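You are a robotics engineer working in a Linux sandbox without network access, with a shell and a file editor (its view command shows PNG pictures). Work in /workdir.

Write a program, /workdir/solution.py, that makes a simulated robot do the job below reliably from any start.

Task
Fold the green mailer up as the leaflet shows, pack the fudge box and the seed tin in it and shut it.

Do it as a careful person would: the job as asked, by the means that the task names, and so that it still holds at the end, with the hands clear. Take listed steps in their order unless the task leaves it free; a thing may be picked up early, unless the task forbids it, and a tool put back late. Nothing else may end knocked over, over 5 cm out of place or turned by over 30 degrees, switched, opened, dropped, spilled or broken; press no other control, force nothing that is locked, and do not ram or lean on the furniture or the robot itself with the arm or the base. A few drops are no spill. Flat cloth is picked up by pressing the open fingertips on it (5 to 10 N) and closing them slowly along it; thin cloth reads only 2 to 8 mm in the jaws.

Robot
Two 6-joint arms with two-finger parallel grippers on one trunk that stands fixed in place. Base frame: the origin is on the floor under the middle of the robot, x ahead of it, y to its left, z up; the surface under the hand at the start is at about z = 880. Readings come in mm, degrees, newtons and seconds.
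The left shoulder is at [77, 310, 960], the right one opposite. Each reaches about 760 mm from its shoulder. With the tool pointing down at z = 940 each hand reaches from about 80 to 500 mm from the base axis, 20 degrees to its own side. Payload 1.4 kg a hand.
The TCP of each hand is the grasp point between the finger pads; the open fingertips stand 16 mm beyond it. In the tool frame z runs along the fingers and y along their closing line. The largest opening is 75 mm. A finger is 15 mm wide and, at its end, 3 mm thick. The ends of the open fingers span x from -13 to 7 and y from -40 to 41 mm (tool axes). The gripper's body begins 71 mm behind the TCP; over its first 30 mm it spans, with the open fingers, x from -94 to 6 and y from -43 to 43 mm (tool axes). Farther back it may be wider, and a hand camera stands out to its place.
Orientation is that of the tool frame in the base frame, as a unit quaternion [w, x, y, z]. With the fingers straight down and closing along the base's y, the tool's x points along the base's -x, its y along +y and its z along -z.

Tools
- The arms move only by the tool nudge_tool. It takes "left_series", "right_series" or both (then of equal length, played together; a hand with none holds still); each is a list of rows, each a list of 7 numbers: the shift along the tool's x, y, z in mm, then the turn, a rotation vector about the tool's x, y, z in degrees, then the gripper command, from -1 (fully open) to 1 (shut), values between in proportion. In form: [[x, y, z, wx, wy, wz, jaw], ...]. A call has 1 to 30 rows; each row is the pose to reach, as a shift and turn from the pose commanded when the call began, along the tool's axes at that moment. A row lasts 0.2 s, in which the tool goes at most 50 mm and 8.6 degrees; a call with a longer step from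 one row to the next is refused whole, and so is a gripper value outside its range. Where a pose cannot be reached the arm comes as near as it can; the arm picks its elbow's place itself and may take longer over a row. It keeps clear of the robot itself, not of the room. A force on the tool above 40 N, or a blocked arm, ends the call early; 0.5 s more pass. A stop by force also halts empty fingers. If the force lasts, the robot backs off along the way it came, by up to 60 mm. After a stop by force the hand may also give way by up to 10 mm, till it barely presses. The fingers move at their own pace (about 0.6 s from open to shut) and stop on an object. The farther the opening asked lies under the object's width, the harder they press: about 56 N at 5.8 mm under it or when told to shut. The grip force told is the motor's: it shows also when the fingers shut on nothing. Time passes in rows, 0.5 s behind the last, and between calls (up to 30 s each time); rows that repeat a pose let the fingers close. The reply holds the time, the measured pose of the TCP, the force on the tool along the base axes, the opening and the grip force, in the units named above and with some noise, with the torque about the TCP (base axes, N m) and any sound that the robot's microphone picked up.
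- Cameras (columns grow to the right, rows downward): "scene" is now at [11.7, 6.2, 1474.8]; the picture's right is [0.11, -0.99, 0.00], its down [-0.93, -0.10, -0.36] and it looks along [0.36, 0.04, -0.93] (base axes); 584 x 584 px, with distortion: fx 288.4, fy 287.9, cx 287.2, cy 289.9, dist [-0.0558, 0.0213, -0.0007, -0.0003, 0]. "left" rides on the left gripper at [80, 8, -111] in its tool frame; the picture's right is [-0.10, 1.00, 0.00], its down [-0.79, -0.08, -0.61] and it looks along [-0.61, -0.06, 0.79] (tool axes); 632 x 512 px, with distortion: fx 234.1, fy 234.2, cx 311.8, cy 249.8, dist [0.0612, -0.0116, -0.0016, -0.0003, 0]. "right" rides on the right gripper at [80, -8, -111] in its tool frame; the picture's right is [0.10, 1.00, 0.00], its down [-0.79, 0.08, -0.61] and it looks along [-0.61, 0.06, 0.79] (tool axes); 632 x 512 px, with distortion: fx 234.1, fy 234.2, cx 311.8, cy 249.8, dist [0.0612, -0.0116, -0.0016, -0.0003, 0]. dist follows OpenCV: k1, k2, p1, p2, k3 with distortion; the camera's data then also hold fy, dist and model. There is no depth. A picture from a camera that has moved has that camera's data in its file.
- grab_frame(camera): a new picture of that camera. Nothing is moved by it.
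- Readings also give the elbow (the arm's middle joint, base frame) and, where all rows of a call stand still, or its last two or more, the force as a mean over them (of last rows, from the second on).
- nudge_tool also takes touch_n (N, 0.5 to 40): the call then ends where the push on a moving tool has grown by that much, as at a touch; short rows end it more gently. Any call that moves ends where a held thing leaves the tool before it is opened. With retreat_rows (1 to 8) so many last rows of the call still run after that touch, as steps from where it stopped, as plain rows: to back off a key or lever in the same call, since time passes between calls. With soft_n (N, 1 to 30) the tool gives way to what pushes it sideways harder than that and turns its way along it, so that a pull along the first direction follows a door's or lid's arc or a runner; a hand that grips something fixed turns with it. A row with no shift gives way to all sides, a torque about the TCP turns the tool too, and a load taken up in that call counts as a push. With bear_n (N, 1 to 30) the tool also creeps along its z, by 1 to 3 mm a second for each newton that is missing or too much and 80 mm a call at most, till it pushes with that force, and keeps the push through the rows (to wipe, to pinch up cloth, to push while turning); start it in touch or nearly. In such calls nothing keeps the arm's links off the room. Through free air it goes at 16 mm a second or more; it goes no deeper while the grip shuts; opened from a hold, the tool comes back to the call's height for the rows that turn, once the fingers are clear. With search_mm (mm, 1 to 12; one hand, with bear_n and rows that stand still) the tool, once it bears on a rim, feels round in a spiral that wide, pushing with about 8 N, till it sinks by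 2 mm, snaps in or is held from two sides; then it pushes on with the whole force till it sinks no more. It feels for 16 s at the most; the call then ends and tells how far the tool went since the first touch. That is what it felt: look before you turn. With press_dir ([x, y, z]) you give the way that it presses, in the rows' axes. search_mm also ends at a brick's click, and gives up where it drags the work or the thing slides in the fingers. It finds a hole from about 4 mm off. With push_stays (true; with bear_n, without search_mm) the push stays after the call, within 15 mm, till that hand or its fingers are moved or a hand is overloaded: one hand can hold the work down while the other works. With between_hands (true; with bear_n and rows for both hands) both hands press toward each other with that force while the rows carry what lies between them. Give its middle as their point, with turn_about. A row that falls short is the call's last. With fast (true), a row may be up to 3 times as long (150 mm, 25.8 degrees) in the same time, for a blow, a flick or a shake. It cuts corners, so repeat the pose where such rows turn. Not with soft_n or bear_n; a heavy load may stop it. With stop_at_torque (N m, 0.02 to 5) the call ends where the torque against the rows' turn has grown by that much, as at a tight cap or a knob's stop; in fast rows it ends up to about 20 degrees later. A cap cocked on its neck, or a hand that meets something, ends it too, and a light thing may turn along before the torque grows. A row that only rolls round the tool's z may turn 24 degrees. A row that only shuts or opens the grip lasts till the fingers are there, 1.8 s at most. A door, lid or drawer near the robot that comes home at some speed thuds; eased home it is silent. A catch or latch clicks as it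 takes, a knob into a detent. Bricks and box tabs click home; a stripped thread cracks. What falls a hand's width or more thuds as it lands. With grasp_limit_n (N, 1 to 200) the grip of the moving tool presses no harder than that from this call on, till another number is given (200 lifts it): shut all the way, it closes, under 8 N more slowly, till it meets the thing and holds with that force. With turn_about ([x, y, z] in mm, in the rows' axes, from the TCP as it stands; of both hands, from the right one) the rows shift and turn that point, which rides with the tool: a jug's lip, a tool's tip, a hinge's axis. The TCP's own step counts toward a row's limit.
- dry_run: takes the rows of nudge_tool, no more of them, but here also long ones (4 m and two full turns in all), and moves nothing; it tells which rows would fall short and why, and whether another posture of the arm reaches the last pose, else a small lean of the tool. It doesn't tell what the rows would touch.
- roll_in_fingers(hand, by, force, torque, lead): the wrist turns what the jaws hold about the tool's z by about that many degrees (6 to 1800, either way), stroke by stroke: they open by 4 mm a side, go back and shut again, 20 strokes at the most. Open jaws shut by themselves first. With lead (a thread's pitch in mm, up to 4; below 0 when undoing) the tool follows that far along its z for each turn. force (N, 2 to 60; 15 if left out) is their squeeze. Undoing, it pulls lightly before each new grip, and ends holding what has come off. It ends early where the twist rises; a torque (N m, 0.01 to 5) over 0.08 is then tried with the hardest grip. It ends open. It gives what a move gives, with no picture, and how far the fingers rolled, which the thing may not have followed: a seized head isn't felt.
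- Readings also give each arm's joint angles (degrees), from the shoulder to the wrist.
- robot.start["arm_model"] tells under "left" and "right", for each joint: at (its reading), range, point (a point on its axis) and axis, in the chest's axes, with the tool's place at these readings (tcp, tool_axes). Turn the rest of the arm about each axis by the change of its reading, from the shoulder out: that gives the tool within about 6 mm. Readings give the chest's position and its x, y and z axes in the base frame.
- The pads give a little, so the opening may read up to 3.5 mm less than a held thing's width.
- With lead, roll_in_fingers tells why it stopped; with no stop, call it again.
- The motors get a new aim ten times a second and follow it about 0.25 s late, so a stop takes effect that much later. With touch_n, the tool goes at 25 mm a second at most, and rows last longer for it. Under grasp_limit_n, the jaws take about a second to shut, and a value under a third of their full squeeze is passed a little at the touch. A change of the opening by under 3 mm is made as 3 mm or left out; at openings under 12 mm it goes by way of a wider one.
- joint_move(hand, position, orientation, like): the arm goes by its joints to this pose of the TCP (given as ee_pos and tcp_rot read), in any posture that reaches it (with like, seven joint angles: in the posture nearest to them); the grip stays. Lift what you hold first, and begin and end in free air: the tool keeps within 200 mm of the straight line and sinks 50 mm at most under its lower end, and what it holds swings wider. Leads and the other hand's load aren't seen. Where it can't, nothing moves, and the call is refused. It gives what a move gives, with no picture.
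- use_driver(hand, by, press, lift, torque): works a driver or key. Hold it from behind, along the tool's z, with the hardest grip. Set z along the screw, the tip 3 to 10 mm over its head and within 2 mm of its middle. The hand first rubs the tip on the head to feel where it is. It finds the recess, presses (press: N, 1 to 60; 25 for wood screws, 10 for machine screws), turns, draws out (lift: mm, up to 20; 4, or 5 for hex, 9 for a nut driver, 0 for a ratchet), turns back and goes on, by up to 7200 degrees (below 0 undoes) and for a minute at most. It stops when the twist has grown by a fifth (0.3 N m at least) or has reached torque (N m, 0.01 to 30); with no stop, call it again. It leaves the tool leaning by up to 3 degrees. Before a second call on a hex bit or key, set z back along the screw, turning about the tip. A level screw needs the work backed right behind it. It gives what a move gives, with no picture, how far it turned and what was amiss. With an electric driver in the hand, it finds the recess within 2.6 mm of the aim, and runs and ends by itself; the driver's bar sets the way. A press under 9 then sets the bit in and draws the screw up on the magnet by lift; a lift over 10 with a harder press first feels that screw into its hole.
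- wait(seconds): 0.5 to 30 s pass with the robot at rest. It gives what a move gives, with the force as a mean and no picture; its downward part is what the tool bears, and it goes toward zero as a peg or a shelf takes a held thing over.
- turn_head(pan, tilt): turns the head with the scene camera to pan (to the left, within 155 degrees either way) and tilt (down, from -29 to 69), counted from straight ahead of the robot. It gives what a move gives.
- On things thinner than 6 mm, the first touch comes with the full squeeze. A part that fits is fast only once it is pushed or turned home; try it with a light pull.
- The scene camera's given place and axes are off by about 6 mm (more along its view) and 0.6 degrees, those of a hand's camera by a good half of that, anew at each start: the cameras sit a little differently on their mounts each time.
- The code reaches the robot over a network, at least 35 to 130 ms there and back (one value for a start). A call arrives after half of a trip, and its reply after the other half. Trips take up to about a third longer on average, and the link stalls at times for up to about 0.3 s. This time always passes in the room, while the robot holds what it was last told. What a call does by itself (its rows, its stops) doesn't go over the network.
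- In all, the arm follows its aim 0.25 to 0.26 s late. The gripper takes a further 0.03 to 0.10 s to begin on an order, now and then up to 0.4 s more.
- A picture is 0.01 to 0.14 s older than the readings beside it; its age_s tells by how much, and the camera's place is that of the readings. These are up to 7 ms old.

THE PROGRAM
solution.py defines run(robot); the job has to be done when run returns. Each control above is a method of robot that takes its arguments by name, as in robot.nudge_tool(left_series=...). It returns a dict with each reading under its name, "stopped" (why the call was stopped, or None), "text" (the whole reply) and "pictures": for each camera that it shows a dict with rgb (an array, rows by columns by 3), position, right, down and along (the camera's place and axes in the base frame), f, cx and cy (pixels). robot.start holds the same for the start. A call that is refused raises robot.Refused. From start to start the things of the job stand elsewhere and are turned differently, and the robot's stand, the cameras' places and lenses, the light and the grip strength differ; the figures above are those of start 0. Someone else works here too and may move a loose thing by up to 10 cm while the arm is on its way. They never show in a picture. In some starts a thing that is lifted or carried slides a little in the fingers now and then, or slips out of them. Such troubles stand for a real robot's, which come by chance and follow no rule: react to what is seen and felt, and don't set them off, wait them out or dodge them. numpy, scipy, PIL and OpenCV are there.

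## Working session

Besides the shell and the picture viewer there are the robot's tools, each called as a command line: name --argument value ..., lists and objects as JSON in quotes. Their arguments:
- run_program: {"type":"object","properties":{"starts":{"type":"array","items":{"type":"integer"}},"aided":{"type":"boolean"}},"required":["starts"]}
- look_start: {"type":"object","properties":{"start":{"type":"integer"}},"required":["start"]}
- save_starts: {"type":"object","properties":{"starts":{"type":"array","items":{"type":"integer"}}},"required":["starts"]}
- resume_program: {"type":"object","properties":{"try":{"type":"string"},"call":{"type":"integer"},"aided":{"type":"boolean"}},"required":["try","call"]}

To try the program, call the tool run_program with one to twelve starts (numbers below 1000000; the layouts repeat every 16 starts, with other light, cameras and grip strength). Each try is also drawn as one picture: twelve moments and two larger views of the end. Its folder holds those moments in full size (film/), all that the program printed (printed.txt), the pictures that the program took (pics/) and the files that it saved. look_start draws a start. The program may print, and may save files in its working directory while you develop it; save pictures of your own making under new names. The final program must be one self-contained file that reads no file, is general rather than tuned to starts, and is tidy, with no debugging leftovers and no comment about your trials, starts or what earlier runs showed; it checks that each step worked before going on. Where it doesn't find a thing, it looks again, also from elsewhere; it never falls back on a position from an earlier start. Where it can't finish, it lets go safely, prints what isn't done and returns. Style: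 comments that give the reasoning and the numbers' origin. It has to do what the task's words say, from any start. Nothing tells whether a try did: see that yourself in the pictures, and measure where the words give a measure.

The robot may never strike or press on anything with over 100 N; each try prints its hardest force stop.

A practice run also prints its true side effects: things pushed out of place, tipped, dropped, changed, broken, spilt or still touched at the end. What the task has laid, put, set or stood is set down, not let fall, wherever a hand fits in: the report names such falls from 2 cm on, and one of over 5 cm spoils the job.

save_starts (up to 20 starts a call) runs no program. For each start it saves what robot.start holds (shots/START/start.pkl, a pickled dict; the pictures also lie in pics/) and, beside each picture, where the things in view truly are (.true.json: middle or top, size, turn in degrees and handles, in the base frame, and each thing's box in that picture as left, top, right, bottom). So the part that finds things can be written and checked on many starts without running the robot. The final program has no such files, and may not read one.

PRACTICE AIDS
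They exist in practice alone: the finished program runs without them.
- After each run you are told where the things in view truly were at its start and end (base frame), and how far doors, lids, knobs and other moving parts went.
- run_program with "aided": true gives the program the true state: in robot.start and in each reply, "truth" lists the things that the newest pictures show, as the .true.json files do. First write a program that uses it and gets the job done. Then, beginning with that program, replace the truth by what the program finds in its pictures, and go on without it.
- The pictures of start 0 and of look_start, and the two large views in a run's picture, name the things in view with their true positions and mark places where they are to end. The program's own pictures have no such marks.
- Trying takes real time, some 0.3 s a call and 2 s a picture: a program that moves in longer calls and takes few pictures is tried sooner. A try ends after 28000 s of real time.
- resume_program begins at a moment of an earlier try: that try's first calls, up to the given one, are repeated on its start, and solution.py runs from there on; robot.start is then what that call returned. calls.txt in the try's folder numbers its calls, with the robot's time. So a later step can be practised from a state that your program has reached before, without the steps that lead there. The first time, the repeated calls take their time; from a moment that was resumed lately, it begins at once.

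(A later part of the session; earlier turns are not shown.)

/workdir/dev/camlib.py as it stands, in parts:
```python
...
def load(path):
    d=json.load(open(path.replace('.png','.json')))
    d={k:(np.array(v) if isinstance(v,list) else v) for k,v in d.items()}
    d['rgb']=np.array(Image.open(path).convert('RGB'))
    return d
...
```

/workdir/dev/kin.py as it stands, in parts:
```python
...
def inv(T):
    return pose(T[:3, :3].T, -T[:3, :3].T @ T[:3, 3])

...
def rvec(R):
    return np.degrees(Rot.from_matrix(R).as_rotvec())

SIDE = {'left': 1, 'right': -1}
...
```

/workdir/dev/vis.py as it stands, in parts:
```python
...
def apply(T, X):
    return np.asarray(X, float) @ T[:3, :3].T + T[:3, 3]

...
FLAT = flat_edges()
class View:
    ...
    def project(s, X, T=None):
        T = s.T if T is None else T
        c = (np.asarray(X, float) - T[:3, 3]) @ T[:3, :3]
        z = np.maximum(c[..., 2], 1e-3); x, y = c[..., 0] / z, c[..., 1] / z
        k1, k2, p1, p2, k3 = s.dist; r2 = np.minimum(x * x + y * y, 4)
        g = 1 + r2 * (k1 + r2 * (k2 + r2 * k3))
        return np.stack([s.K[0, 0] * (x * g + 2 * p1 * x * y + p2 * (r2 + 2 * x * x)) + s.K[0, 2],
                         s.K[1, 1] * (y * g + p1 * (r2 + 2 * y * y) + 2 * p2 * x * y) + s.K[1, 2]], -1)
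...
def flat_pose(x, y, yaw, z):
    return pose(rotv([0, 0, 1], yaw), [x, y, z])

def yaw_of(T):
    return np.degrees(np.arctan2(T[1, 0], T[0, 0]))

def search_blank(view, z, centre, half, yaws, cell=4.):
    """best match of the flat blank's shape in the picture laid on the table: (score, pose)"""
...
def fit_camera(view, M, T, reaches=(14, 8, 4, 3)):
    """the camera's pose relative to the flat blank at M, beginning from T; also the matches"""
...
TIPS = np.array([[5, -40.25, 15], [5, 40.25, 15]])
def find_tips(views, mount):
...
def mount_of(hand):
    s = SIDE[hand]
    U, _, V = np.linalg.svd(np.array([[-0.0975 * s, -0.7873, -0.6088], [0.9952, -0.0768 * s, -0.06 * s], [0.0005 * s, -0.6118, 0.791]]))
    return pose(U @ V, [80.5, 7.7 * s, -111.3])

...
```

run_program --starts '[0,4,12,13]' --aided true

```text
start 0: the program ran to its end; ended at 33 s after 28 calls; force stops 0; side effects: gift box is still touched; picture: runs/006_start0/film.png
truly, at the start (base frame, mm): green mailer middle [352.0, 92.0, 741.0], turned -76.0 degrees; fudge box middle [465.0, -228.0, 759.0], turned 94.0 degrees; green mailer inside top [356.0, 93.0, 743.0], turned -76.0 degrees; seed tin middle [565.0, -226.0, 758.0], turned 87.0 degrees; coffee bean beaker middle [390.0, -600.0, 920.0], turned 90.0 degrees; sponge middle [535.0, -505.0, 896.0]; green mailer left inner wall middle [299.0, 298.0, 741.0], turned to 0.0 degrees (shut 90.0, open 0.0); green mailer left wall top middle [308.0, 263.0, 741.0], turned to 0.0 degrees (shut 90.0, open 0.0); green mailer left outer wall middle [317.0, 229.0, 741.0], turned to 0.0 degrees (shut 90.0, open 0.0); green mailer left back ear middle [413.0, 247.0, 741.0], turned to 0.0 degrees (shut 90.0, open 0.0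); green mailer left front ear middle [224.0, 198.0, 741.0], turned to -0.0 degrees (shut 90.0, open 0.0); green mailer left lid wing middle [513.0, 259.0, 741.0], turned to 0.0 degrees (shut 90.0, open 0.0); gift board middle [515.0, -227.0, 744.0], turned 91.0 degrees
truly, at the end (base frame, mm): green mailer middle [375.0, 106.0, 741.0], turned -76.0 degrees; green mailer inside top [379.0, 107.0, 743.0], turned -76.0 degrees; seed tin middle [565.0, -226.0, 758.0], turned 87.0 degrees; green mailer left outer wall middle [341.0, 243.0, 742.0], turned to 0.0 degrees (shut 90.0, open 0.0); green mailer front wall middle [279.0, 82.0, 742.0], turned to 0.0 degrees (shut 90.0, open 0.0); green mailer back wall middle [471.0, 130.0, 741.0], turned to 0.0 degrees (shut 90.0, open 0.0); green mailer left back ear middle [437.0, 260.0, 742.0], turned to 0.0 degrees (shut 90.0, open 0.0); green mailer right front ear middle [312.0, -49.0, 742.0], turned to 0.0 degrees (shut 90.0, open 0.0); green mailer left wall top middle [332.0, 277.0, 742.0], turned to 0.0 degrees (shut 90.0, open 0.0); green mailer left front ear middle [248.0, 213.0, 742.0], turned to 0.0 degrees (shut 90.0, open 0.0); green mailer left inner wall middle [324.0, 312.0, 742.0], turned to 0.0 degrees (shut 90.0, open 0.0); green mailer lid middle [566.0, 153.0, 741.0], turned to -0.0 degrees (shut 90.0, open 0.0); green mailer right outer wall middle [409.0, -31.0, 742.0], turned to 0.0 degrees (shut 90.0, open 0.0); green mailer left lid wing middle [538.0, 271.0, 742.0], turned to 0.0 degrees (shut 90.0, open 0.0); green mailer right wall top middle [417.0, -66.0, 742.0], turned to -0.0 degrees (shut 90.0, open 0.0); green mailer right back ear middle [502.0, -2.0, 742.0], turned to 0.0 degrees (shut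 90.0, open 0.0)
truly, parts that move: green mailer left inner wall turns from 90 (shut) to 0 (open) degrees: 0 at the start, 0 to 0 on the way, 0 at the end; green mailer left wall top turns from 90 (shut) to 0 (open) degrees: 0 at the start, 0 to 0 on the way, 0 at the end; green mailer left outer wall turns from 90 (shut) to 0 (open) degrees: 0 at the start, 0 to 0 on the way, 0 at the end; green mailer left back ear turns from 90 (shut) to 0 (open) degrees: 0 at the start, 0 to 0 on the way, 0 at the end; green mailer left front ear turns from 90 (shut) to 0 (open) degrees: -0 at the start, -0 to -0 on the way, 0 at the end; green mailer left lid wing turns from 90 (shut) to 0 (open) degrees: 0 at the start, 0 to 0 on the way, 0 at the end; green mailer right inner wall turns from 90 (shut) to 0 (open) degrees: 0 at the start, 0 to 0 on the way, -0 at the end; green mailer right front ear turns from 90 (shut) to 0 (open) degrees: -0 at the start, -0 to -0 on the way, 0 at the end
7] w75.0
      M [373.0, 107.0, 742.0] -77.0 0 
[12 15.3s 49] view l:[520.7 338.5 855.1] d[ 0.6 -3.1 -0.6] F[ 4.5  1.7 -0.3] w75.0 r:[ 519.2 -207.9  854.1] d[2.2 0.9 0.3] F[0.4 0.2 0.9] w75.0
      M [373.0, 107.0, 742.0] -77.0 0 
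[15 18.3s 60] view l:[356.3 156.5 801.7] d[0.7 0.3 0.5] F[ 3.  -0.9 -1.6] w75.0 r:[353.6 -28.6 799.8] d[3.4 0.2 2.4] F[ 2.7  1.3 -0.7] w75.0
      M [373.0, 107.0, 742.0] -77.0 0 
[18 20.2s 69] view l:[404.3 184.  816.4] d[-0.5 -1.5 -1. ] F[-5.4  1.1  0.5] w75.0 r:[402.1 -55.2 814.5] d[1.7 1.1 0.9] F[4.6 0.5 1.3] w75.0
      M [373.0, 107.0, 742.0] -77.0 0 
   view left 253
   view left 135
   view left 212
   view left 158
   view right 171
   view right 117
   view right 239
   view right 182
   calibration rms 0.6031464555587392
CAL {'left': [[-0.14, 0.2, -0.21, 0.34, 0.37, 3.05], [1.71, 2.08, -1.56, -0.3, 0.08, 0.22], [2.81, -0.01, -1.78, 0.26, -0.63, 0.04]], 'right': [[-0.42, 1.33, -0.68, -0.86, -2.34, -1.17], [-4.08, -0.68, 2.73, -0.3, 0.09, -0.06], [-1.39, -0.01, 1.35, -0.39, -1.22, -0.1]]} [374.29, 108.6, 746.03] -76.67 [[0.99992, 0.01296, 0.00082, -0.29493], [-0.01295, 0.9999, -0.00566, 2.07228], [-0.0009, 0.00564, 0.99998, -3.47146], [0.0, 0.0, 0.0, 1.0]]
   >> ["right hand out of reach, approached as far as the arm can: row 8 (row 8: the arm would meet the robot's body; short by 13.0 mm and 3.0 degrees)"]
[22 25.3s 89] down l:[-49.7  29.4  -1.1] d[-0.3  0.6 -5.9] F[-5.1 -1.1  9.6] w0.0 r:[  53.3 -136.8   -1.6] d[-3.3 -6.2 -0.4] F[-0.3  1.9  0.4] w0.0
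      M [373.0, 107.0, 741.0] -77.0 0 
[23 26.7s 96] edge l:[-48.9  30.1  -1. ] d[-1.1 -0.1 -6. ] F[-3.7 -1.6  8.9] w0.0 r:[  55.3 -127.4   -3.2] d[-5.3 -0.6  1.2] F[ 3.3 -3.5  1. ] w0.0
      M [374.0, 106.0, 741.0] -76.0 0 
[24 28.1s 102] arc 10 l:[-48.5  30.5  -1. ] d[-1.5 -0.5 -6. ] F[-3.5 -0.7  8.5] w0.0 r:[  53.5 -122.8    8.2] d[-3.5 -4.7  4.1] F[-0.8  0.3 -2.9] w0.0
      M [375.0, 106.0, 741.0] -76.0 0 
[25 29.7s 109] arc 25 l:[-48.5  30.5  -1.1] d[-1.5 -0.5 -5.9] F[-3.6 -0.4  9.6] w0.0 r:[  53.5 -117.5   22.8] d[-3.5 -5.2  4.9] F[-0.1  0.3 -2. ] w0.0
      M [375.0, 106.0, 741.0] -76.0 0 
[27 31.6s 120] arc 45 l:[-48.5  30.5  -1.1] d[-1.5 -0.5 -5.9] F[-2.8 -1.1 10.6] w0.0 r:[  53.6 -102.7   41. ] d[-3.6 -7.6  4.4] F[ 1.3 -2.3 -0.4] w0.0
      M [375.0, 106.0, 741.0] -76.0 0 
[28 33.0s 126] release l:[-48.5  30.5  -1. ] d[-1.5 -0.5 -6. ] F[-2.9 -0.6  9.7] w0.0 r:[  55.  -142.5   32.2] d[-5.  -7.5  2.8] F[-3.2  2.9 -1.1] w0.0
      M [375.0, 106.0, 741.0] -76.0 0

start 4: the program ran to its end; ended at 33 s after 28 calls; force stops 0; side effects: none; picture: runs/006_start4/film.png
truly, at the start (base frame, mm): green mailer middle [484.0, 166.0, 741.0], turned -62.0 degrees; fudge box middle [507.0, -293.0, 759.0], turned 24.0 degrees; green mailer inside top [487.0, 168.0, 743.0], turned -62.0 degrees; seed tin middle [543.0, -386.0, 758.0], turned 17.0 degrees; green mailer left inner wall middle [385.0, 353.0, 741.0], turned to 0.0 degrees (shut 90.0, open 0.0); green mailer left wall top middle [401.0, 322.0, 741.0], turned to 0.0 degrees (shut 90.0, open 0.0); coffee bean beaker middle [440.0, -700.0, 920.0], turned 90.0 degrees; green mailer left outer wall middle [418.0, 290.0, 741.0], turned to 0.0 degrees (shut 90.0, open 0.0); green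 mailer left back ear middle [507.0, 331.0, 741.0], turned to 0.0 degrees (shut 90.0, open 0.0); green mailer left front ear middle [335.0, 239.0, 741.0], turned to -0.0 degrees (shut 90.0, open 0.0); green mailer left lid wing middle [602.0, 365.0, 741.0], turned to 0.0 degrees (shut 90.0, open 0.0); sponge middle [585.0, -605.0, 896.0]; gift board middle [525.0, -340.0, 744.0], turned 21.0 degrees; green mailer back wall middle [572.0, 212.0, 741.0], turned to -0.0 degrees (shut 90.0, open 0.0); green mailer front wall middle [397.0, 120.0, 741.0], turned to 0.0 degrees (shut 90.0, open 0.0); green mailer lid middle [658.0, 257.0, 741.0], turned to 0.0 degrees (shut 90.0, open 0.0)
truly, at the end (base frame, mm): green mailer middle [438.0, 158.0, 742.0], turned -69.0 degrees; fudge box middle [507.0, -293.0, 759.0], turned 24.0 degrees; green mailer inside top [442.0, 159.0, 743.0], turned -69.0 degrees; seed tin middle [543.0, -386.0, 758.0], turned 17.0 degrees; green mailer left outer wall middle [387.0, 289.0, 742.0], turned to 0.0 degrees (shut 90.0, open 0.0); green mailer front wall middle [346.0, 122.0, 742.0], turned to 0.0 degrees (shut 90.0, open 0.0); green mailer left back ear middle [480.0, 319.0, 742.0], turned to 0.0 degrees (shut 90.0, open 0.0); green mailer back wall middle [530.0, 194.0, 742.0], turned to 0.0 degrees (shut 90.0, open 0.0); green mailer left wall top middle [374.0, 322.0, 742.0], turned to -0.0 degrees (shut 90.0, open 0.0); green mailer right front ear middle [396.0, -4.0, 742.0], turned to 0.0 degrees (shut 90.0, open 0.0); green mailer left front ear middle [298.0, 248.0, 742.0], turned to 0.0 degrees (shut 90.0, open 0.0); green mailer left inner wall middle [361.0, 355.0, 742.0], turned to -0.0 degrees (shut 90.0, open 0.0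); green mailer left lid wing middle [578.0, 343.0, 742.0], turned to 0.0 degrees (shut 90.0, open 0.0); green mailer lid middle [621.0, 229.0, 742.0], turned to -0.0 degrees (shut 90.0, open 0.0); green mailer right outer wall middle [490.0, 26.0, 742.0], turned to 0.0 degrees (shut 90.0, open 0.0); green mailer right wall top middle [503.0, -7.0, 742.0], turned to 0.0 degrees (shut 90.0, open 0.0)
truly, parts that move: green mailer left inner wall turns from 90 (shut) to 0 (open) degrees: 0 at the start, 0 to 0 on the way, -0 at the end; green mailer left wall top turns from 90 (shut) to 0 (open) degrees: 0 at the start, 0 to 0 on the way, -0 at the end; green mailer left outer wall turns from 90 (shut) to 0 (open) degrees: 0 at the start, 0 to 0 on the way, 0 at the end; green mailer left back ear turns from 90 (shut) to 0 (open) degrees: 0 at the start, 0 to 0 on the way, 0 at the end; green mailer left front ear turns from 90 (shut) to 0 (open) degrees: -0 at the start, -0 to -0 on the way, 0 at the end; green mailer left lid wing turns from 90 (shut) to 0 (open) degrees: 0 at the start, 0 to 0 on the way, 0 at the end; green mailer back wall turns from 90 (shut) to 0 (open) degrees: -0 at the start, -0 to -0 on the way, 0 at the end; green mailer front wall turns from 90 (shut) to 0 (open) degrees: 0 at the start, 0 to 0 on the way, 0 at the end
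[9 13.7s 46] view l:[319.8 277.3 819.6] d[ 0.5 -0.3 -3.3] F[ 0.4 -0.3  1. ] w74.9 r:[320.6 -95.1 818.3] d[-0.2  1.7 -2. ] F[ 0.6 -0.6  1.2] w74.9
      M [438.0, 158.0, 742.0] -69.0 0 
[12 15.3s 52] view l:[532.4 368.3 852.3] d[-11.1  -5.3   2.2] F[-8.4 -5.4 -2.1] w74.9 r:[ 521.1 -180.   853.5] d[0.2 0.6 0.9] F[-5.8  2.8  1.4] w74.9
      M [438.0, 158.0, 742.0] -69.0 0 
[15 18.3s 61] view l:[354.1 184.4 801.1] d[2.9 0.  1.1] F[ 2.2 -1.  -0.8] w74.9 r:[357.1  -0.  799.5] d[-0.1 -0.8  2.7] F[ 3.2  3.4 -2.7] w74.9
      M [438.0, 158.0, 742.0] -69.0 0 
[18 20.2s 69] view l:[405.  210.9 815.6] d[-1.1 -0.8 -0.2] F[-6.1  0.7  1. ] w74.9 r:[406.1 -27.2 816.2] d[-2.3  0.8 -0.8] F[-3.8 -2.1  1.6] w74.9
      M [438.0, 158.0, 742.0] -69.0 0 
   view left 185
   view left 177
   view left 166
   view left 122
   view right 149
   view right 104
   view right 250
   view right 164
   calibration rms 1.3161037344318118
CAL {'left': [[-0.74, 5.49, -6.1, 10.09, 0.16, 1.38], [0.52, 0.29, -13.93, -1.99, 0.5, -0.23], [6.99, -3.87, -10.23, -1.36, -2.8, 0.19]], 'right': [[0.64, -0.28, -0.31, -1.07, 0.89, 2.57], [-3.15, 0.92, -1.04, -0.1, 0.37, 0.24], [-5.1, 3.69, 6.28, -0.14, -0.65, 0.16]]} [433.09, 165.17, 755.43] -67.69 [[0.99969, 0.02089, -0.01318, 0.31539], [-0.02096, 0.99977, -0.00483, -0.2232], [0.01308, 0.00511, 0.9999, -16.95347], [0.0, 0.0, 0.0, 1.0]]
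[22 25.6s 87] down l:[-51.8  30.5  -5.9] d[ 1.8 -0.5 -1.1] F[-0.6 -1.7  1.5] w0.0 r:[  50.2 -143.7   -1.5] d[-0.2  0.7 -0.5] F[ 3.8 -3.7  4.9] w0.0
      M [438.0, 158.0, 742.0] -69.0 0 
[23 27.0s 90] edge l:[-51.9  30.4  -5.9] d[ 1.9 -0.4 -1.1] F[-0.4 -1.   1.5] w0.0 r:[  52.2 -141.7   -2.3] d[-2.2 13.7  0.3] F[ -0.9 -13.3  14. ] w0.0
      M [438.0, 158.0, 742.0] -69.0 0 
[24 28.4s 94] arc 10 l:[-52.   30.4  -6. ] d[ 2.  -0.4 -1. ] F[ 1.  -0.6  3.3] w0.0 r:[  52.  -131.2    7.7] d[-2.   3.6  4.6] F[-1.   1.3 -1.3] w0.0
      M [438.0, 158.0, 742.0] -69.0 0 
[25 30.0s 97] arc 25 l:[-52.   30.3  -6. ] d[ 2.  -0.3 -1. ] F[-0.4 -1.5  1.5] w0.0 r:[  50.4 -122.3   24.8] d[-0.4 -0.4  2.9] F[-0.7 -0.7 -1.5] w0.0
      M [438.0, 158.0, 742.0] -69.0 0 
[27 31.9s 103] arc 45 l:[-52.   30.3  -6.1] d[ 2.  -0.3 -0.9] F[ 0.2 -0.9  1.7] w0.0 r:[  49.5 -109.1   42.7] d[ 0.5 -1.3  2.6] F[-0.7 -0.  -2.3] w0.0
      M [438.0, 158.0, 742.0] -69.0 0 
[28 33.3s 106] release l:[-52.1  30.2  -6.1] d[ 2.1 -0.2 -0.9] F[ 0.2 -1.1  1. ] w0.0 r:[  50.3 -150.    31.6] d[-0.3  0.   3.4] F[-2.6  3.2 -1. ] w0.0
      M [438.0, 158.0, 742.0] -69.0 0

start 12: the program ran to its end; ended at 33 s after 28 calls; force stops 1, the hardest at 44 N; side effects: gift box is still touched; picture: runs/006_start12/film.png
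truly, at the start (base frame, mm): green mailer middle [440.0, 82.0, 741.0], turned -68.0 degrees; fudge box middle [514.0, -257.0, 759.0], turned -104.0 degrees; green mailer inside top [444.0, 84.0, 743.0], turned -68.0 degrees; seed tin middle [419.0, -227.0, 758.0], turned -111.0 degrees; coffee bean beaker middle [390.0, -650.0, 920.0], turned 90.0 degrees; sponge middle [535.0, -555.0, 896.0]; green mailer left inner wall middle [361.0, 279.0, 741.0], turned to 0.0 degrees (shut 90.0, open 0.0); green mailer left wall top middle [374.0, 246.0, 741.0], turned to 0.0 degrees (shut 90.0, open 0.0); green mailer left back ear middle [480.0, 244.0, 741.0], turned to 0.0 degrees (shut 90.0, open 0.0); green mailer left outer wall middle [387.0, 213.0, 741.0], turned to 0.0 degrees (shut 90.0, open 0.0); green mailer left lid wing middle [578.0, 269.0, 741.0], turned to 0.0 degrees (shut 90.0, open 0.0); green mailer left front ear middle [299.0, 171.0, 741.0], turned to -0.0 degrees (shut 90.0, open 0.0); gift board middle [467.0, -242.0, 744.0], turned -107.0 degrees; grounds cup middle [720.0, -680.0, 920.0], turned 90.0 degrees
truly, at the end (base frame, mm): green mailer middle [433.0, 111.0, 741.0], turned -70.0 degrees; fudge box middle [514.0, -257.0, 759.0], turned -104.0 degrees; green mailer inside top [437.0, 112.0, 743.0], turned -70.0 degrees; seed tin middle [419.0, -227.0, 758.0], turned -111.0 degrees; green mailer left outer wall middle [386.0, 243.0, 742.0], turned to 0.0 degrees (shut 90.0, open 0.0); green mailer back wall middle [527.0, 144.0, 741.0], turned to -0.0 degrees (shut 90.0, open 0.0); green mailer front wall middle [340.0, 77.0, 742.0], turned to 0.0 degrees (shut 90.0, open 0.0); green mailer left back ear middle [480.0, 271.0, 742.0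], turned to 0.0 degrees (shut 90.0, open 0.0); green mailer right front ear middle [387.0, -49.0, 742.0], turned to 0.0 degrees (shut 90.0, open 0.0); green mailer left wall top middle [373.0, 277.0, 742.0], turned to 0.0 degrees (shut 90.0, open 0.0); green mailer left front ear middle [296.0, 204.0, 742.0], turned to 0.0 degrees (shut 90.0, open 0.0); green mailer left inner wall middle [361.0, 310.0, 742.0], turned to 0.0 degrees (shut 90.0, open 0.0); green mailer lid middle [618.0, 177.0, 741.0], turned to 0.0 degrees (shut 90.0, open 0.0); green mailer left lid wing middle [578.0, 292.0, 742.0], turned to 0.0 degrees (shut 90.0, open 0.0); green mailer right outer wall middle [481.0, -22.0, 742.0], turned to 0.0 degrees (shut 90.0, open 0.0); green mailer right wall top middle [493.0, -56.0, 742.0], turned to -0.0 degrees (shut 90.0, open 0.0)
truly, parts that move: green mailer left inner wall turns from 90 (shut) to 0 (open) degrees: 0 at the start, 0 to 0 on the way, 0 at the end; green mailer left wall top turns from 90 (shut) to 0 (open) degrees: 0 at the start, 0 to 0 on the way, 0 at the end; green mailer left back ear turns from 90 (shut) to 0 (open) degrees: 0 at the start, 0 to 0 on the way, 0 at the end; green mailer left outer wall turns from 90 (shut) to 0 (open) degrees: 0 at the start, 0 to 0 on the way, 0 at the end; green mailer left lid wing turns from 90 (shut) to 0 (open) degrees: 0 at the start, 0 to 0 on the way, 0 at the end; green mailer left front ear turns from 90 (shut) to 0 (open) degrees: -0 at the start, -0 to -0 on the way, 0 at the end; green mailer right front ear turns from 90 (shut) to 0 (open) degrees: -0 at the start, -0 to -0 on the way, 0 at the end; green mailer right inner wall turns from 90 (shut) to 0 (open) degrees: 0 at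 the start, 0 to 0 on the way, -0 at the end
.4s 62] view l:[356.4 157.9 801.5] d[0.6 0.7 0.7] F[2.9 0.  0.1] w75.0 r:[354.5 -25.8 799.6] d[ 2.5 -0.8  2.6] F[ 2.2  1.  -0.9] w75.0
      M [432.0, 112.0, 742.0] -70.0 0 
[18 20.2s 69] view l:[403.3 184.8 816.1] d[ 0.6 -0.5 -0.7] F[-6.   0.2  0.9] w75.0 r:[402.8 -51.5 813.5] d[ 1.  -0.7  1.9] F[-6.6 -2.2  0.2] w75.0
      M [432.0, 112.0, 742.0] -70.0 0 
   view left 197
   view left 191
   view left 196
   view left 139
   view right 51
   view right 135
   view right 57
   view right 150
   calibration rms 3.0702368422307966
CAL {'left': [[-0.69, -0.52, 0.31, 2.53, -0.41, 1.51], [0.63, 1.73, -3.54, -0.14, -0.2, -0.25], [3.0, -6.56, -3.95, -0.0, -0.35, 0.17]], 'right': [[-0.27, 6.29, 0.02, 1.03, 3.93, 3.88], [-8.58, -0.47, -18.06, -0.59, 3.93, -0.55], [-0.57, 8.77, 1.5, 3.01, -3.3, -0.07]]} [427.67, 110.13, 745.42] -69.49 [[0.99998, 0.0055, -0.00326, 3.95399], [-0.00554, 0.99991, -0.01233, 2.22808], [0.00319, 0.01234, 0.99992, -12.7797], [0.0, 0.0, 0.0, 1.0]]
[22 25.1s 88] down l:[-48.2  29.2  -0.7] d[-1.8  0.8 -6.3] F[-3.2 -1.6  9.4] w0.0 r:[  51.  -144.5    5.7] d[-1.   1.5 -7.7] F[  1.8 -17.5  24.6] w0.0
      M [433.0, 111.0, 741.0] -70.0 0 
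   >> ['stops so far: 1, the hardest at 44 N', 'stopped in row 3 (right hand): the force on the tool passed its limit at 44 N (the readings are from after the stop); the commanded pose is now the measured one']
[23 26.3s 95] edge l:[-47.7  29.1   0.8] d[-2.3  0.9 -7.8] F[-0.1  1.   0.2] w0.0 r:[  53.5 -141.8    8.5] d[0. 0. 0.] F[-0.5 -1.6  6.3] w0.0
      M [433.0, 111.0, 741.0] -70.0 0 
   >> ['stops so far: 1, the hardest at 44 N']
[24 27.7s 100] arc 10 l:[-47.5  29.2   0.9] d[-2.5  0.8 -7.9] F[-0.9  0.7  1.5] w0.0 r:[  51.7 -131.4    8.6] d[-1.7  3.9  3.7] F[ 0.5 -2.6  0.2] w0.0
      M [433.0, 111.0, 742.0] -70.0 0 
   >> ['stops so far: 1, the hardest at 44 N']
[25 29.3s 106] arc 25 l:[-47.5  29.3   0.8] d[-2.5  0.7 -7.8] F[-0.5  0.4  1.1] w0.0 r:[  49.4 -124.3   23.7] d[0.6 1.6 4. ] F[-1.1  2.1 -3.4] w0.0
      M [433.0, 111.0, 742.0] -70.0 0 
   >> ['stops so far: 1, the hardest at 44 N']
[27 31.1s 118] arc 45 l:[-47.5  29.3   0.8] d[-2.5  0.7 -7.8] F[-1.5 -0.1  0.9] w0.0 r:[  49.6 -111.5   40.1] d[0.4 1.2 5.2] F[ 0.1  0.6 -2.8] w0.0
      M [433.0, 111.0, 741.0] -70.0 0 
   >> ['stops so far: 1, the hardest at 44 N']
[28 32.5s 124] release l:[-47.4  29.2   0.8] d[-2.6  0.8 -7.8] F[-0.8 -0.1  1.8] w0.0 r:[  49.7 -152.2   31.5] d[0.3 2.2 3.5] F[-2.2  1.9 -3.9] w0.0
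      M [433.0, 111.0, 741.0] -70.0 0

start 13: the program ran to its end; ended at 33 s after 28 calls; force stops 0; side effects: gift box front is still touched; picture: runs/006_start13/film.png
truly, at the start (base frame, mm): green mailer middle [466.0, 216.0, 741.0], turned -88.0 degrees; fudge box middle [380.0, -174.0, 759.0], turned 16.0 degrees; green mailer inside top [470.0, 217.0, 743.0], turned -88.0 degrees; seed tin middle [402.0, -271.0, 758.0], turned 9.0 degrees; green mailer front wall middle [367.0, 213.0, 741.0], turned to 0.0 degrees (shut 90.0, open 0.0); green mailer right front ear middle [373.0, 78.0, 741.0], turned to -0.0 degrees (shut 90.0, open 0.0); green mailer right outer wall middle [471.0, 75.0, 741.0], turned to 0.0 degrees (shut 90.0, open 0.0); gift board middle [391.0, -222.0, 744.0], turned 13.0 degrees; green mailer left front ear middle [363.0, 347.0, 741.0], turned to -0.0 degrees (shut 90.0, open 0.0); green mailer right inner wall middle [474.0, 4.0, 741.0], turned to 0.0 degrees (shut 90.0, open 0.0); green mailer right wall top middle [473.0, 40.0, 741.0], turned to 0.0 degrees (shut 90.0, open 0.0); green mailer left outer wall middle [460.0, 357.0, 741.0], turned to 0.0 degrees (shut 90.0, open 0.0); green mailer back wall middle [565.0, 220.0, 741.0], turned to -0.0 degrees (shut 90.0, open 0.0); green mailer right back ear middle [569.0, 85.0, 741.0], turned to 0.0 degrees (shut 90.0, open 0.0); green mailer left wall top middle [459.0, 393.0, 741.0], turned to 0.0 degrees (shut 90.0, open 0.0); green mailer left back ear middle [558.0, 355.0, 741.0], turned to 0.0 degrees (shut 90.0, open 0.0)
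truly, at the end (base frame, mm): green mailer middle [466.0, 216.0, 742.0], turned -88.0 degrees; fudge box middle [380.0, -174.0, 759.0], turned 16.0 degrees; green mailer inside top [470.0, 217.0, 743.0], turned -88.0 degrees; seed tin middle [402.0, -271.0, 758.0], turned 9.0 degrees; green mailer front wall middle [367.0, 213.0, 741.0], turned to -0.0 degrees (shut 90.0, open 0.0); green mailer left front ear middle [363.0, 347.0, 742.0], turned to 0.0 degrees (shut 90.0, open 0.0); green mailer right front ear middle [373.0, 78.0, 742.0], turned to 0.0 degrees (shut 90.0, open 0.0); green mailer left outer wall middle [460.0, 357.0, 742.0], turned to 0.0 degrees (shut 90.0, open 0.0); green mailer left wall top middle [459.0, 393.0, 742.0], turned to -0.0 degrees (shut 90.0, open 0.0); green mailer left inner wall middle [457.0, 428.0, 742.0], turned to -0.0 degrees (shut 90.0, open 0.0); green mailer back wall middle [565.0, 220.0, 742.0], turned to -0.0 degrees (shut 90.0, open 0.0); green mailer right outer wall middle [471.0, 75.0, 742.0], turned to -0.0 degrees (shut 90.0, open 0.0); green mailer right wall top middle [473.0, 40.0, 742.0], turned to -0.0 degrees (shut 90.0, open 0.0); green mailer right inner wall middle [474.0, 4.0, 742.0], turned to -0.0 degrees (shut 90.0, open 0.0); green mailer right back ear middle [569.0, 85.0, 742.0], turned to -0.0 degrees (shut 90.0, open 0.0); green mailer lid middle [662.0, 224.0, 742.0], turned to 0.0 degrees (shut 90.0, open 0.0)
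truly, parts that move: green mailer front wall turns from 90 (shut) to 0 (open) degrees: 0 at the start, 0 to 0 on the way, -0 at the end; green mailer right front ear turns from 90 (shut) to 0 (open) degrees: -0 at the start, -0 to -0 on the way, 0 at the end; green mailer right outer wall turns from 90 (shut) to 0 (open) degrees: 0 at the start, 0 to 0 on the way, -0 at the end; green mailer left front ear turns from 90 (shut) to 0 (open) degrees: -0 at the start, -0 to -0 on the way, 0 at the end; green mailer right inner wall turns from 90 (shut) to 0 (open) degrees: 0 at the start, 0 to 0 on the way, -0 at the end; green mailer right wall top turns from 90 (shut) to 0 (open) degrees: 0 at the start, 0 to 0 on the way, -0 at the end; green mailer left outer wall turns from 90 (shut) to 0 (open) degrees: 0 at the start, 0 to 0 on the way, 0 at the end; green mailer back wall turns from 90 (shut) to 0 (open) degrees: -0 at the start, -0 to -0 on the way, -0 at the end
[257.2 251.1 768.6] d[ 99.8 -28.9  33.6] F[ 0.1 -1.9  2.4] w75.1 r:[250.7  20.8 770.3] d[106.3  16.2  31.8] F[ 2.3  2.7 -2.4] w74.8
      M [466.0, 216.0, 741.0] -88.0 0 
[18 20.5s 59] view l:[310.7 258.  786.3] d[ 93.1 -10.1  29.1] F[-3.1  0.6  1.3] w75.1 r:[298.5   0.6 781.1] d[100.3   5.8  34.3] F[-3.5 -1.7 -0.4] w75.1
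      M [466.0, 216.0, 741.0] -88.0 0 
   view left 192
   view left 199
   view left 143
   view left 67
   view right 156
   view right 176
   view right 139
   view right 48
   calibration rms 2.5135590757014765
CAL {'left': [[0.31, 0.3, 0.61, 0.21, -1.4, -3.73], [-0.51, -2.35, -5.0, 0.01, 0.02, 0.15], [-0.9, -8.89, -28.88, 0.1, -0.37, -0.08]], 'right': [[-2.72, 9.96, 10.78, -21.38, -6.97, -3.34], [5.86, -7.48, -18.45, -2.6, -1.28, -1.29], [7.27, 11.27, 30.74, -1.94, -1.19, -0.68]]} [457.8, 204.32, 713.11] -88.38 [[0.99994, -0.00452, 0.00993, 2.94353], [0.00435, 0.99984, 0.01711, 11.55047], [-0.01001, -0.01706, 0.9998, -6.87321], [0.0, 0.0, 0.0, 1.0]]
   >> ["right hand out of reach, approached as far as the arm can: row 4 (row 4: the arm would meet the robot's body; short by 38.0 mm and 16.0 degrees)"]
   >> ["right hand out of reach, approached as far as the arm can: row 3 (row 3: the arm would meet the robot's body; short by 9.0 mm and 0.0 degrees)"]
[22 25.2s 78] down l:[ -48.6 -101.2    0.1] d[ -1.4 131.2  -7.1] F[-1.   2.7 16.8] w0.0 r:[ 183.7 -214.6  -49.4] d[-133.7   71.6   47.4] F[-2.8  2.7 -0.4] w0.0
      M [466.0, 216.0, 742.0] -88.0 0 
[23 26.6s 84] edge l:[ -48.5 -101.2    0. ] d[ -1.5 131.2  -7. ] F[-0.8  2.4 15.7] w0.0 r:[ 185.9 -212.6  -53.1] d[-135.9   84.6   51.1] F[ 2.3 -3.4 17.8] w0.0
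      M [466.0, 216.0, 742.0] -88.0 0 
[24 28.1s 90] arc 10 l:[ -48.5 -101.2    0. ] d[ -1.5 131.2  -7. ] F[-1.5  2.6 16.1] w0.0 r:[ 183.8 -211.6  -53.8] d[-133.8   84.    66.1] F[ 3.5 -7.7  7.4] w0.0
      M [466.0, 216.0, 742.0] -88.0 0 
[25 29.7s 98] arc 25 l:[ -48.5 -101.3    0.1] d[ -1.5 131.3  -7.1] F[-0.8  3.7 17.2] w0.0 r:[ 174.4 -183.2  -55.9] d[-124.4   60.5   83.6] F[ 2.7 -1.5  0.9] w0.0
      M [466.0, 216.0, 742.0] -88.0 0 
[27 31.7s 109] arc 45 l:[ -48.5 -101.3    0.1] d[ -1.5 131.3  -7.1] F[-1.   2.  16.3] w0.0 r:[ 166.6 -161.5  -61. ] d[-116.6   51.2  106.3] F[ 3.5 -2.7  1.5] w0.0
      M [466.0, 216.0, 742.0] -88.0 0 
[28 33.1s 115] release l:[ -48.4 -101.3    0.1] d[ -1.6 131.3  -7.1] F[-1.   3.7 16.2] w0.0 r:[ 169.3 -185.   -32. ] d[-119.3   35.    67. ] F[-4.   2.2 -2. ] w0.0
      M [466.0, 216.0, 742.0] -88.0 0
```

```bash
cd /workdir/runs; for d in 006_*; do echo "=== $d"; cut -c1-230 $d/printed.txt | grep -v "view"| awk '/^      M/{printf "%s\n",$0;next}{printf "%s%s",$0,(/^\[/?"":"\n")}' | sed 's/  */ /g' ; done
```

```text
=== 006_start0
 blank 0.9308975731620271 [355. 94. 741.5] -76.0
 >> ["stopped in row 9 (left hand): the force on the tool changed by as much as was asked; the commanded pose now lies on the row's line, as far along as the tool got"]
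[4 6.0s 17] touch l:[353.7 92.6 744.5] d[0. 0. 0.] F[ 3.3 -1.1 1.3] w75.0 r:[ 269.3 -379.7 964. ] d[ 0.7 -0.3 -0. ] F[ 1.5 -0.4 -0.3] w75.0 M [352.0, 92.0, 741.0] -76.0 0 
[5 8.0s 29] dragged l:[399.2 127.7 743.1] d[10.8 2.3 -4.6] F[-4.7 0.4 5.8] w75.0 r:[ 269.3 -379.7 964.1] d[ 0.7 -0.3 -0.1] F[ 1. -0.7 -0.1] w75.0 M [372.0, 107.0, 741.0] -77.0 0 
 blank 0.9382953074072421 [376. 107. 741.5] -77.0
 wanted [410. 130. 741.5] -85.0
 M [373.0, 107.0, 742.0] -77.0 0 
 M [373.0, 107.0, 742.0] -77.0 0 
 M [373.0, 107.0, 742.0] -77.0 0 
 M [373.0, 107.0, 742.0] -77.0 0 
 calibration rms 0.6031464555587392
CAL {'left': [[-0.14, 0.2, -0.21, 0.34, 0.37, 3.05], [1.71, 2.08, -1.56, -0.3, 0.08, 0.22], [2.81, -0.01, -1.78, 0.26, -0.63, 0.04]], 'right': [[-0.42, 1.33, -0.68, -0.86, -2.34, -1.17], [-4.08, -0.68, 2.73, -0.3, 0.09, -0.06], [-
 >> ["right hand out of reach, approached as far as the arm can: row 8 (row 8: the arm would meet the robot's body; short by 13.0 mm and 3.0 degrees)"]
[22 25.3s 89] down l:[-49.7 29.4 -1.1] d[-0.3 0.6 -5.9] F[-5.1 -1.1 9.6] w0.0 r:[ 53.3 -136.8 -1.6] d[-3.3 -6.2 -0.4] F[-0.3 1.9 0.4] w0.0 M [373.0, 107.0, 741.0] -77.0 0 
[23 26.7s 96] edge l:[-48.9 30.1 -1. ] d[-1.1 -0.1 -6. ] F[-3.7 -1.6 8.9] w0.0 r:[ 55.3 -127.4 -3.2] d[-5.3 -0.6 1.2] F[ 3.3 -3.5 1. ] w0.0 M [374.0, 106.0, 741.0] -76.0 0 
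[24 28.1s 102] arc 10 l:[-48.5 30.5 -1. ] d[-1.5 -0.5 -6. ] F[-3.5 -0.7 8.5] w0.0 r:[ 53.5 -122.8 8.2] d[-3.5 -4.7 4.1] F[-0.8 0.3 -2.9] w0.0 M [375.0, 106.0, 741.0] -76.0 0 
[25 29.7s 109] arc 25 l:[-48.5 30.5 -1.1] d[-1.5 -0.5 -5.9] F[-3.6 -0.4 9.6] w0.0 r:[ 53.5 -117.5 22.8] d[-3.5 -5.2 4.9] F[-0.1 0.3 -2. ] w0.0 M [375.0, 106.0, 741.0] -76.0 0 
[27 31.6s 120] arc 45 l:[-48.5 30.5 -1.1] d[-1.5 -0.5 -5.9] F[-2.8 -1.1 10.6] w0.0 r:[ 53.6 -102.7 41. ] d[-3.6 -7.6 4.4] F[ 1.3 -2.3 -0.4] w0.0 M [375.0, 106.0, 741.0] -76.0 0 
[28 33.0s 126] release l:[-48.5 30.5 -1. ] d[-1.5 -0.5 -6. ] F[-2.9 -0.6 9.7] w0.0 r:[ 55. -142.5 32.2] d[-5. -7.5 2.8] F[-3.2 2.9 -1.1] w0.0 M [375.0, 106.0, 741.0] -76.0 0 
=== 006_start12
 blank 0.9057210860366713 [427. 80. 741.5] -68.00000000000001
 >> ["stopped in row 9 (left hand): the force on the tool changed by as much as was asked; the commanded pose now lies on the row's line, as far along as the tool got"]
[4 6.5s 20] touch l:[425.8 79.6 743.6] d[0. 0. 0.] F[ 0.9 -0.5 0.7] w75.0 r:[ 269.1 -380. 962.3] d[ 0.9 -0. 1.7] F[0.2 0.2 0. ] w75.0 M [440.0, 82.0, 741.0] -68.0 0 
[5 8.3s 31] dragged l:[412.2 117.6 742.7] d[-2.2 12.4 -5.1] F[-0.7 -2.4 9.3] w74.5 r:[ 269.1 -380. 962.2] d[ 0.9 -0. 1.8] F[ 1. 0.2 -1. ] w75.0 M [433.0, 109.0, 741.0] -70.0 0 
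 blank 0.9130242434967263 [419. 110. 741.5] -70.0
 wanted [410. 130. 741.5] -85.0
 M [432.0, 112.0, 742.0] -70.0 0 
 M [432.0, 112.0, 742.0] -70.0 0 
 M [432.0, 112.0, 742.0] -70.0 0 
 M [432.0, 112.0, 742.0] -70.0 0 
 calibration rms 3.0702368422307966
CAL {'left': [[-0.69, -0.52, 0.31, 2.53, -0.41, 1.51], [0.63, 1.73, -3.54, -0.14, -0.2, -0.25], [3.0, -6.56, -3.95, -0.0, -0.35, 0.17]], 'right': [[-0.27, 6.29, 0.02, 1.03, 3.93, 3.88], [-8.58, -0.47, -18.06, -0.59, 3.93, -0.55], 
[22 25.1s 88] down l:[-48.2 29.2 -0.7] d[-1.8 0.8 -6.3] F[-3.2 -1.6 9.4] w0.0 r:[ 51. -144.5 5.7] d[-1. 1.5 -7.7] F[ 1.8 -17.5 24.6] w0.0 M [433.0, 111.0, 741.0] -70.0 0 
 >> ['stops so far: 1, the hardest at 44 N', 'stopped in row 3 (right hand): the force on the tool passed its limit at 44 N (the readings are from after the stop); the commanded pose is now the measured one']
[23 26.3s 95] edge l:[-47.7 29.1 0.8] d[-2.3 0.9 -7.8] F[-0.1 1. 0.2] w0.0 r:[ 53.5 -141.8 8.5] d[0. 0. 0.] F[-0.5 -1.6 6.3] w0.0 M [433.0, 111.0, 741.0] -70.0 0 
 >> ['stops so far: 1, the hardest at 44 N']
[24 27.7s 100] arc 10 l:[-47.5 29.2 0.9] d[-2.5 0.8 -7.9] F[-0.9 0.7 1.5] w0.0 r:[ 51.7 -131.4 8.6] d[-1.7 3.9 3.7] F[ 0.5 -2.6 0.2] w0.0 M [433.0, 111.0, 742.0] -70.0 0 
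 >> ['stops so far: 1, the hardest at 44 N']
[25 29.3s 106] arc 25 l:[-47.5 29.3 0.8] d[-2.5 0.7 -7.8] F[-0.5 0.4 1.1] w0.0 r:[ 49.4 -124.3 23.7] d[0.6 1.6 4. ] F[-1.1 2.1 -3.4] w0.0 M [433.0, 111.0, 742.0] -70.0 0 
 >> ['stops so far: 1, the hardest at 44 N']
[27 31.1s 118] arc 45 l:[-47.5 29.3 0.8] d[-2.5 0.7 -7.8] F[-1.5 -0.1 0.9] w0.0 r:[ 49.6 -111.5 40.1] d[0.4 1.2 5.2] F[ 0.1 0.6 -2.8] w0.0 M [433.0, 111.0, 741.0] -70.0 0 
 >> ['stops so far: 1, the hardest at 44 N']
[28 32.5s 124] release l:[-47.4 29.2 0.8] d[-2.6 0.8 -7.8] F[-0.8 -0.1 1.8] w0.0 r:[ 49.7 -152.2 31.5] d[0.3 2.2 3.5] F[-2.2 1.9 -3.9] w0.0 M [433.0, 111.0, 741.0] -70.0 0 
=== 006_start13
 blank 0.9262012692656392 [472. 216. 741.5] -87.99999999999999
 >> ["stopped in row 8 (left hand): the force on the tool changed by as much as was asked; the commanded pose now lies on the row's line, as far along as the tool got"]
[4 6.2s 15] touch l:[471.2 215.1 749.9] d[0. 0. 0.] F[-0.7 1.1 -1.6] w75.1 r:[ 269.5 -380.7 964.2] d[ 0.5 0.7 -0.2] F[ 0.6 -0.9 0.3] w75.1 M [466.0, 216.0, 741.0] -88.0 0 
[5 8.3s 20] dragged l:[410.4 217. 743.9] d[-0.4 -1. -0. ] F[ 5.1 -1.1 -2.7] w75.1 r:[ 269.5 -380.7 964.2] d[ 0.5 0.7 -0.2] F[ 0.6 0.4 -0.5] w75.1 M [466.0, 216.0, 741.0] -88.0 0 
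 blank 0.9262012692656392 [472. 216. 741.5] -87.99999999999999
 wanted [410. 216. 741.5] -85.0
 M [466.0, 216.0, 741.0] -88.0 0 
 !! out of reach left [-29. 81.5 13.8 100.9 52.6 45.3] -12.899795847105452
 >> ['left hand out of reach, approached as far as the arm can: row 3 (row 3: joint 4 at its end (1 is at the shoulder); short by 9.0 mm and 2.0 degrees)']
 M [466.0, 216.0, 741.0] -88.0 0 
 >> ["right hand out of reach, approached as far as the arm can: row 11 (row 11: the arm would meet the robot's body; short by 7.0 mm and 5.0 degrees)"]
 M [466.0, 216.0, 741.0] -88.0 0 
 M [466.0, 216.0, 741.0] -88.0 0 
 calibration rms 2.5135590757014765
CAL {'left': [[0.31, 0.3, 0.61, 0.21, -1.4, -3.73], [-0.51, -2.35, -5.0, 0.01, 0.02, 0.15], [-0.9, -8.89, -28.88, 0.1, -0.37, -0.08]], 'right': [[-2.72, 9.96, 10.78, -21.38, -6.97, -3.34], [5.86, -7.48, -18.45, -2.6, -1.28, -1.29]
 >> ["right hand out of reach, approached as far as the arm can: row 4 (row 4: the arm would meet the robot's body; short by 38.0 mm and 16.0 degrees)"]
 >> ["right hand out of reach, approached as far as the arm can: row 3 (row 3: the arm would meet the robot's body; short by 9.0 mm and 0.0 degrees)"]
[22 25.2s 78] down l:[ -48.6 -101.2 0.1] d[ -1.4 131.2 -7.1] F[-1. 2.7 16.8] w0.0 r:[ 183.7 -214.6 -49.4] d[-133.7 71.6 47.4] F[-2.8 2.7 -0.4] w0.0 M [466.0, 216.0, 742.0] -88.0 0 
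[23 26.6s 84] edge l:[ -48.5 -101.2 0. ] d[ -1.5 131.2 -7. ] F[-0.8 2.4 15.7] w0.0 r:[ 185.9 -212.6 -53.1] d[-135.9 84.6 51.1] F[ 2.3 -3.4 17.8] w0.0 M [466.0, 216.0, 742.0] -88.0 0 
[24 28.1s 90] arc 10 l:[ -48.5 -101.2 0. ] d[ -1.5 131.2 -7. ] F[-1.5 2.6 16.1] w0.0 r:[ 183.8 -211.6 -53.8] d[-133.8 84. 66.1] F[ 3.5 -7.7 7.4] w0.0 M [466.0, 216.0, 742.0] -88.0 0 
[25 29.7s 98] arc 25 l:[ -48.5 -101.3 0.1] d[ -1.5 131.3 -7.1] F[-0.8 3.7 17.2] w0.0 r:[ 174.4 -183.2 -55.9] d[-124.4 60.5 83.6] F[ 2.7 -1.5 0.9] w0.0 M [466.0, 216.0, 742.0] -88.0 0 
[27 31.7s 109] arc 45 l:[ -48.5 -101.3 0.1] d[ -1.5 131.3 -7.1] F[-1. 2. 16.3] w0.0 r:[ 166.6 -161.5 -61. ] d[-116.6 51.2 106.3] F[ 3.5 -2.7 1.5] w0.0 M [466.0, 216.0, 742.0] -88.0 0 
[28 33.1s 115] release l:[ -48.4 -101.3 0.1] d[ -1.6 131.3 -7.1] F[-1. 3.7 16.2] w0.0 r:[ 169.3 -185. -32. ] d[-119.3 35. 67. ] F[-4. 2.2 -2. ] w0.0 M [466.0, 216.0, 742.0] -88.0 0 
=== 006_start4
 blank 0.9338439191865839 [486. 160. 741.5] -63.0
 >> ["stopped in row 10 (left hand): the force on the tool changed by as much as was asked; the commanded pose now lies on the row's line, as far along as the tool got"]
[4 6.0s 17] touch l:[486.9 159.2 745.8] d[0. 0. 0.] F[ 3.5 -0.4 0.9] w74.9 r:[ 270.5 -380.3 962.5] d[-0.5 0.3 1.5] F[ 0.1 -0.1 0.2] w74.9 M [484.0, 166.0, 741.0] -62.0 0 
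[5 8.2s 31] dragged l:[429.8 154.3 742.8] d[-19.8 5.7 -3. ] F[ 6.5 0.5 10. ] w74.9 r:[ 270.4 -380.3 962.6] d[-0.4 0.3 1.4] F[-0.2 0.6 0.2] w74.9 M [440.0, 158.0, 741.0] -68.0 0 
 blank 0.9389414155694972 [440. 153. 741.5] -69.0
 wanted [410. 160. 741.5] -85.0
 M [438.0, 158.0, 742.0] -69.0 0 
 M [438.0, 158.0, 742.0] -69.0 0 
 M [438.0, 158.0, 742.0] -69.0 0 
 M [438.0, 158.0, 742.0] -69.0 0 
 calibration rms 1.3161037344318118
CAL {'left': [[-0.74, 5.49, -6.1, 10.09, 0.16, 1.38], [0.52, 0.29, -13.93, -1.99, 0.5, -0.23], [6.99, -3.87, -10.23, -1.36, -2.8, 0.19]], 'right': [[0.64, -0.28, -0.31, -1.07, 0.89, 2.57], [-3.15, 0.92, -1.04, -0.1, 0.37, 0.24], [
[22 25.6s 87] down l:[-51.8 30.5 -5.9] d[ 1.8 -0.5 -1.1] F[-0.6 -1.7 1.5] w0.0 r:[ 50.2 -143.7 -1.5] d[-0.2 0.7 -0.5] F[ 3.8 -3.7 4.9] w0.0 M [438.0, 158.0, 742.0] -69.0 0 
[23 27.0s 90] edge l:[-51.9 30.4 -5.9] d[ 1.9 -0.4 -1.1] F[-0.4 -1. 1.5] w0.0 r:[ 52.2 -141.7 -2.3] d[-2.2 13.7 0.3] F[ -0.9 -13.3 14. ] w0.0 M [438.0, 158.0, 742.0] -69.0 0 
[24 28.4s 94] arc 10 l:[-52. 30.4 -6. ] d[ 2. -0.4 -1. ] F[ 1. -0.6 3.3] w0.0 r:[ 52. -131.2 7.7] d[-2. 3.6 4.6] F[-1. 1.3 -1.3] w0.0 M [438.0, 158.0, 742.0] -69.0 0 
[25 30.0s 97] arc 25 l:[-52. 30.3 -6. ] d[ 2. -0.3 -1. ] F[-0.4 -1.5 1.5] w0.0 r:[ 50.4 -122.3 24.8] d[-0.4 -0.4 2.9] F[-0.7 -0.7 -1.5] w0.0 M [438.0, 158.0, 742.0] -69.0 0 
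[27 31.9s 103] arc 45 l:[-52. 30.3 -6.1] d[ 2. -0.3 -0.9] F[ 0.2 -0.9 1.7] w0.0 r:[ 49.5 -109.1 42.7] d[ 0.5 -1.3 2.6] F[-0.7 -0. -2.3] w0.0 M [438.0, 158.0, 742.0] -69.0 0 
[28 33.3s 106] release l:[-52.1 30.2 -6.1] d[ 2.1 -0.2 -0.9] F[ 0.2 -1.1 1. ] w0.0 r:[ 50.3 -150. 31.6] d[-0.3 0. 3.4] F[-2.6 3.2 -1. ] w0.0 M [438.0, 158.0, 742.0] -69.0 0 
```

```bash
cd /workdir/dev; cat > t2.py <<'EOF'
exec(open('kin.py').read()+open('mot.py').read()+open('vis.py').read()+open('setup.py').read())
import json,glob,camlib,sys
from PIL import Image
np.set_printoptions(precision=2)
ims=[]
for run,M in [('006_start0',flat_pose(373,107,-76.7,741.45)),('006_start4',flat_pose(438,158,-69,741.45)),('006_start12',flat_pose(432,112,-70,741.45))]:
    for h in SIDE:
        vs=[View(camlib.load(f)) for f in sorted(glob.glob(f'../runs/{run}/pics/*_{h}.png'))[1:5]]
        print(run,h,'tips',(find_tips(vs,mount_of(h))-vs[0].project(TIPS,mount_of(h))).ravel())
        for view in vs:
            sc, found = search_blank(view, M[2, 3], M[:2, 3], 70, yaw_of(M) + np.arange(-8, 8.1, 2))
            T, match = fit_camera(view, M, M @ inv(found) @ view.T)
            d=inv(view.told)@T; print('   ',round(sc,2),len(match[0]),d[:3,3],rvec(d[:3,:3]),view.pic['age_s'])
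            if run=='006_start12' and h=='right' or run=='006_start4' and h=='left':
                im=view.rgb.copy()
                for p in view.project(apply(M,FLAT[0]),T): 
                    if np.abs(p).max()<1000: cv2.circle(im,tuple(np.round(p).astype(int)),1,(255,0,0),-1)
                ims.append(cv2.resize(im,None,fx=.7,fy=.7,interpolation=cv2.INTER_AREA))
Image.fromarray(np.vstack([np.hstack(ims[:4]),np.hstack(ims[4:])])).save('../v/a.png')
EOF
python3 t2.py
```

```text
006_start0 left tips [-3.64 -3.63 -3.64 -4.23]
    0.68 253 [-4.57  2.99  3.34] [-0.81  2.12 -1.9 ] 0.02
    0.45 135 [-5.86 -0.58 -0.06] [-1.3   1.97 -2.1 ] 0.04
    0.67 212 [-3.28 -0.45  0.39] [ 0.4   2.48 -1.74] 0.019
    0.57 158 [-4.48 -0.01 -1.3 ] [ 0.29  2.51 -2.01] 0.018
006_start0 right tips [ 5.21 -0.97  7.92 -0.14]
    0.62 173 [-7.52  2.63  5.42] [-0.62  2.69  0.18] 0.021
    0.24 117 [-7.92  7.6   2.3 ] [1.62 2.62 0.08] 0.018
    0.81 239 [-7.97 -3.77  5.61] [-1.29  1.75 -0.47] 0.031
    0.63 182 [-7.47 -6.7   6.06] [-1.96 -0.18 -1.98] 0.019
006_start4 left tips [-1.1  -4.13 -3.03 -4.48]
    0.6 183 [-11.28  23.03  -7.37] [ 4.91  1.58 -2.2 ] 0.026
    0.54 177 [-15.22   2.84   5.57] [ 4.79  6.74 -2.5 ] 0.053
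    0.56 167 [ 8.   -9.17 -2.11] [ 3.39 -1.43 -4.93] 0.054
    0.39 121 [ 3.29 -0.19 -7.37] [-2.07 -1.24 -5.3 ] 0.026
006_start4 right tips [ 3.51 -1.97  3.35 -1.64]
    0.54 149 [-0.25 -7.39  7.08] [-2.52 -0.09  2.02] 0.047
    0.22 104 [-6.02  1.52  3.34] [-0.66  0.4   2.72] 0.042
    0.55 250 [9.43 1.98 1.54] [-1.31 -2.82  1.23] 0.019
    0.55 167 [ 5.39 -0.13  4.19] [ 0.59 -2.81  0.07] 0.024
006_start12 left tips [ 1.3  -2.63 -1.47 -1.73]
    0.68 197 [-6.47  8.36 -5.15] [ 1.79  1.21 -2.18] 0.033
    0.56 192 [-8.38  2.4  -4.24] [ 1.07  2.07 -2.21] 0.048
    0.57 196 [-0.67 -3.27 -4.81] [ 1.61  0.4  -3.1 ] 0.021
    0.44 139 [-3.14 -0.46 -4.25] [-0.89  0.39 -3.08] 0.049
006_start12 right tips [ 4.03 -1.72  0.38 -2.14]
    0.52 51 [ 16.27 -32.47  38.47] [-1.05  2.39  1.07] 0.047
    0.26 135 [19.62  4.75  4.19] [ 1.05 -6.18  1.98] 0.029
    0.52 56 [ 20.74  -1.41 -28.52] [ 2.82 -3.29  1.43] 0.046
    0.49 150 [  1.24  -3.85 -16.3 ] [2.19 0.99 7.35] 0.031
```

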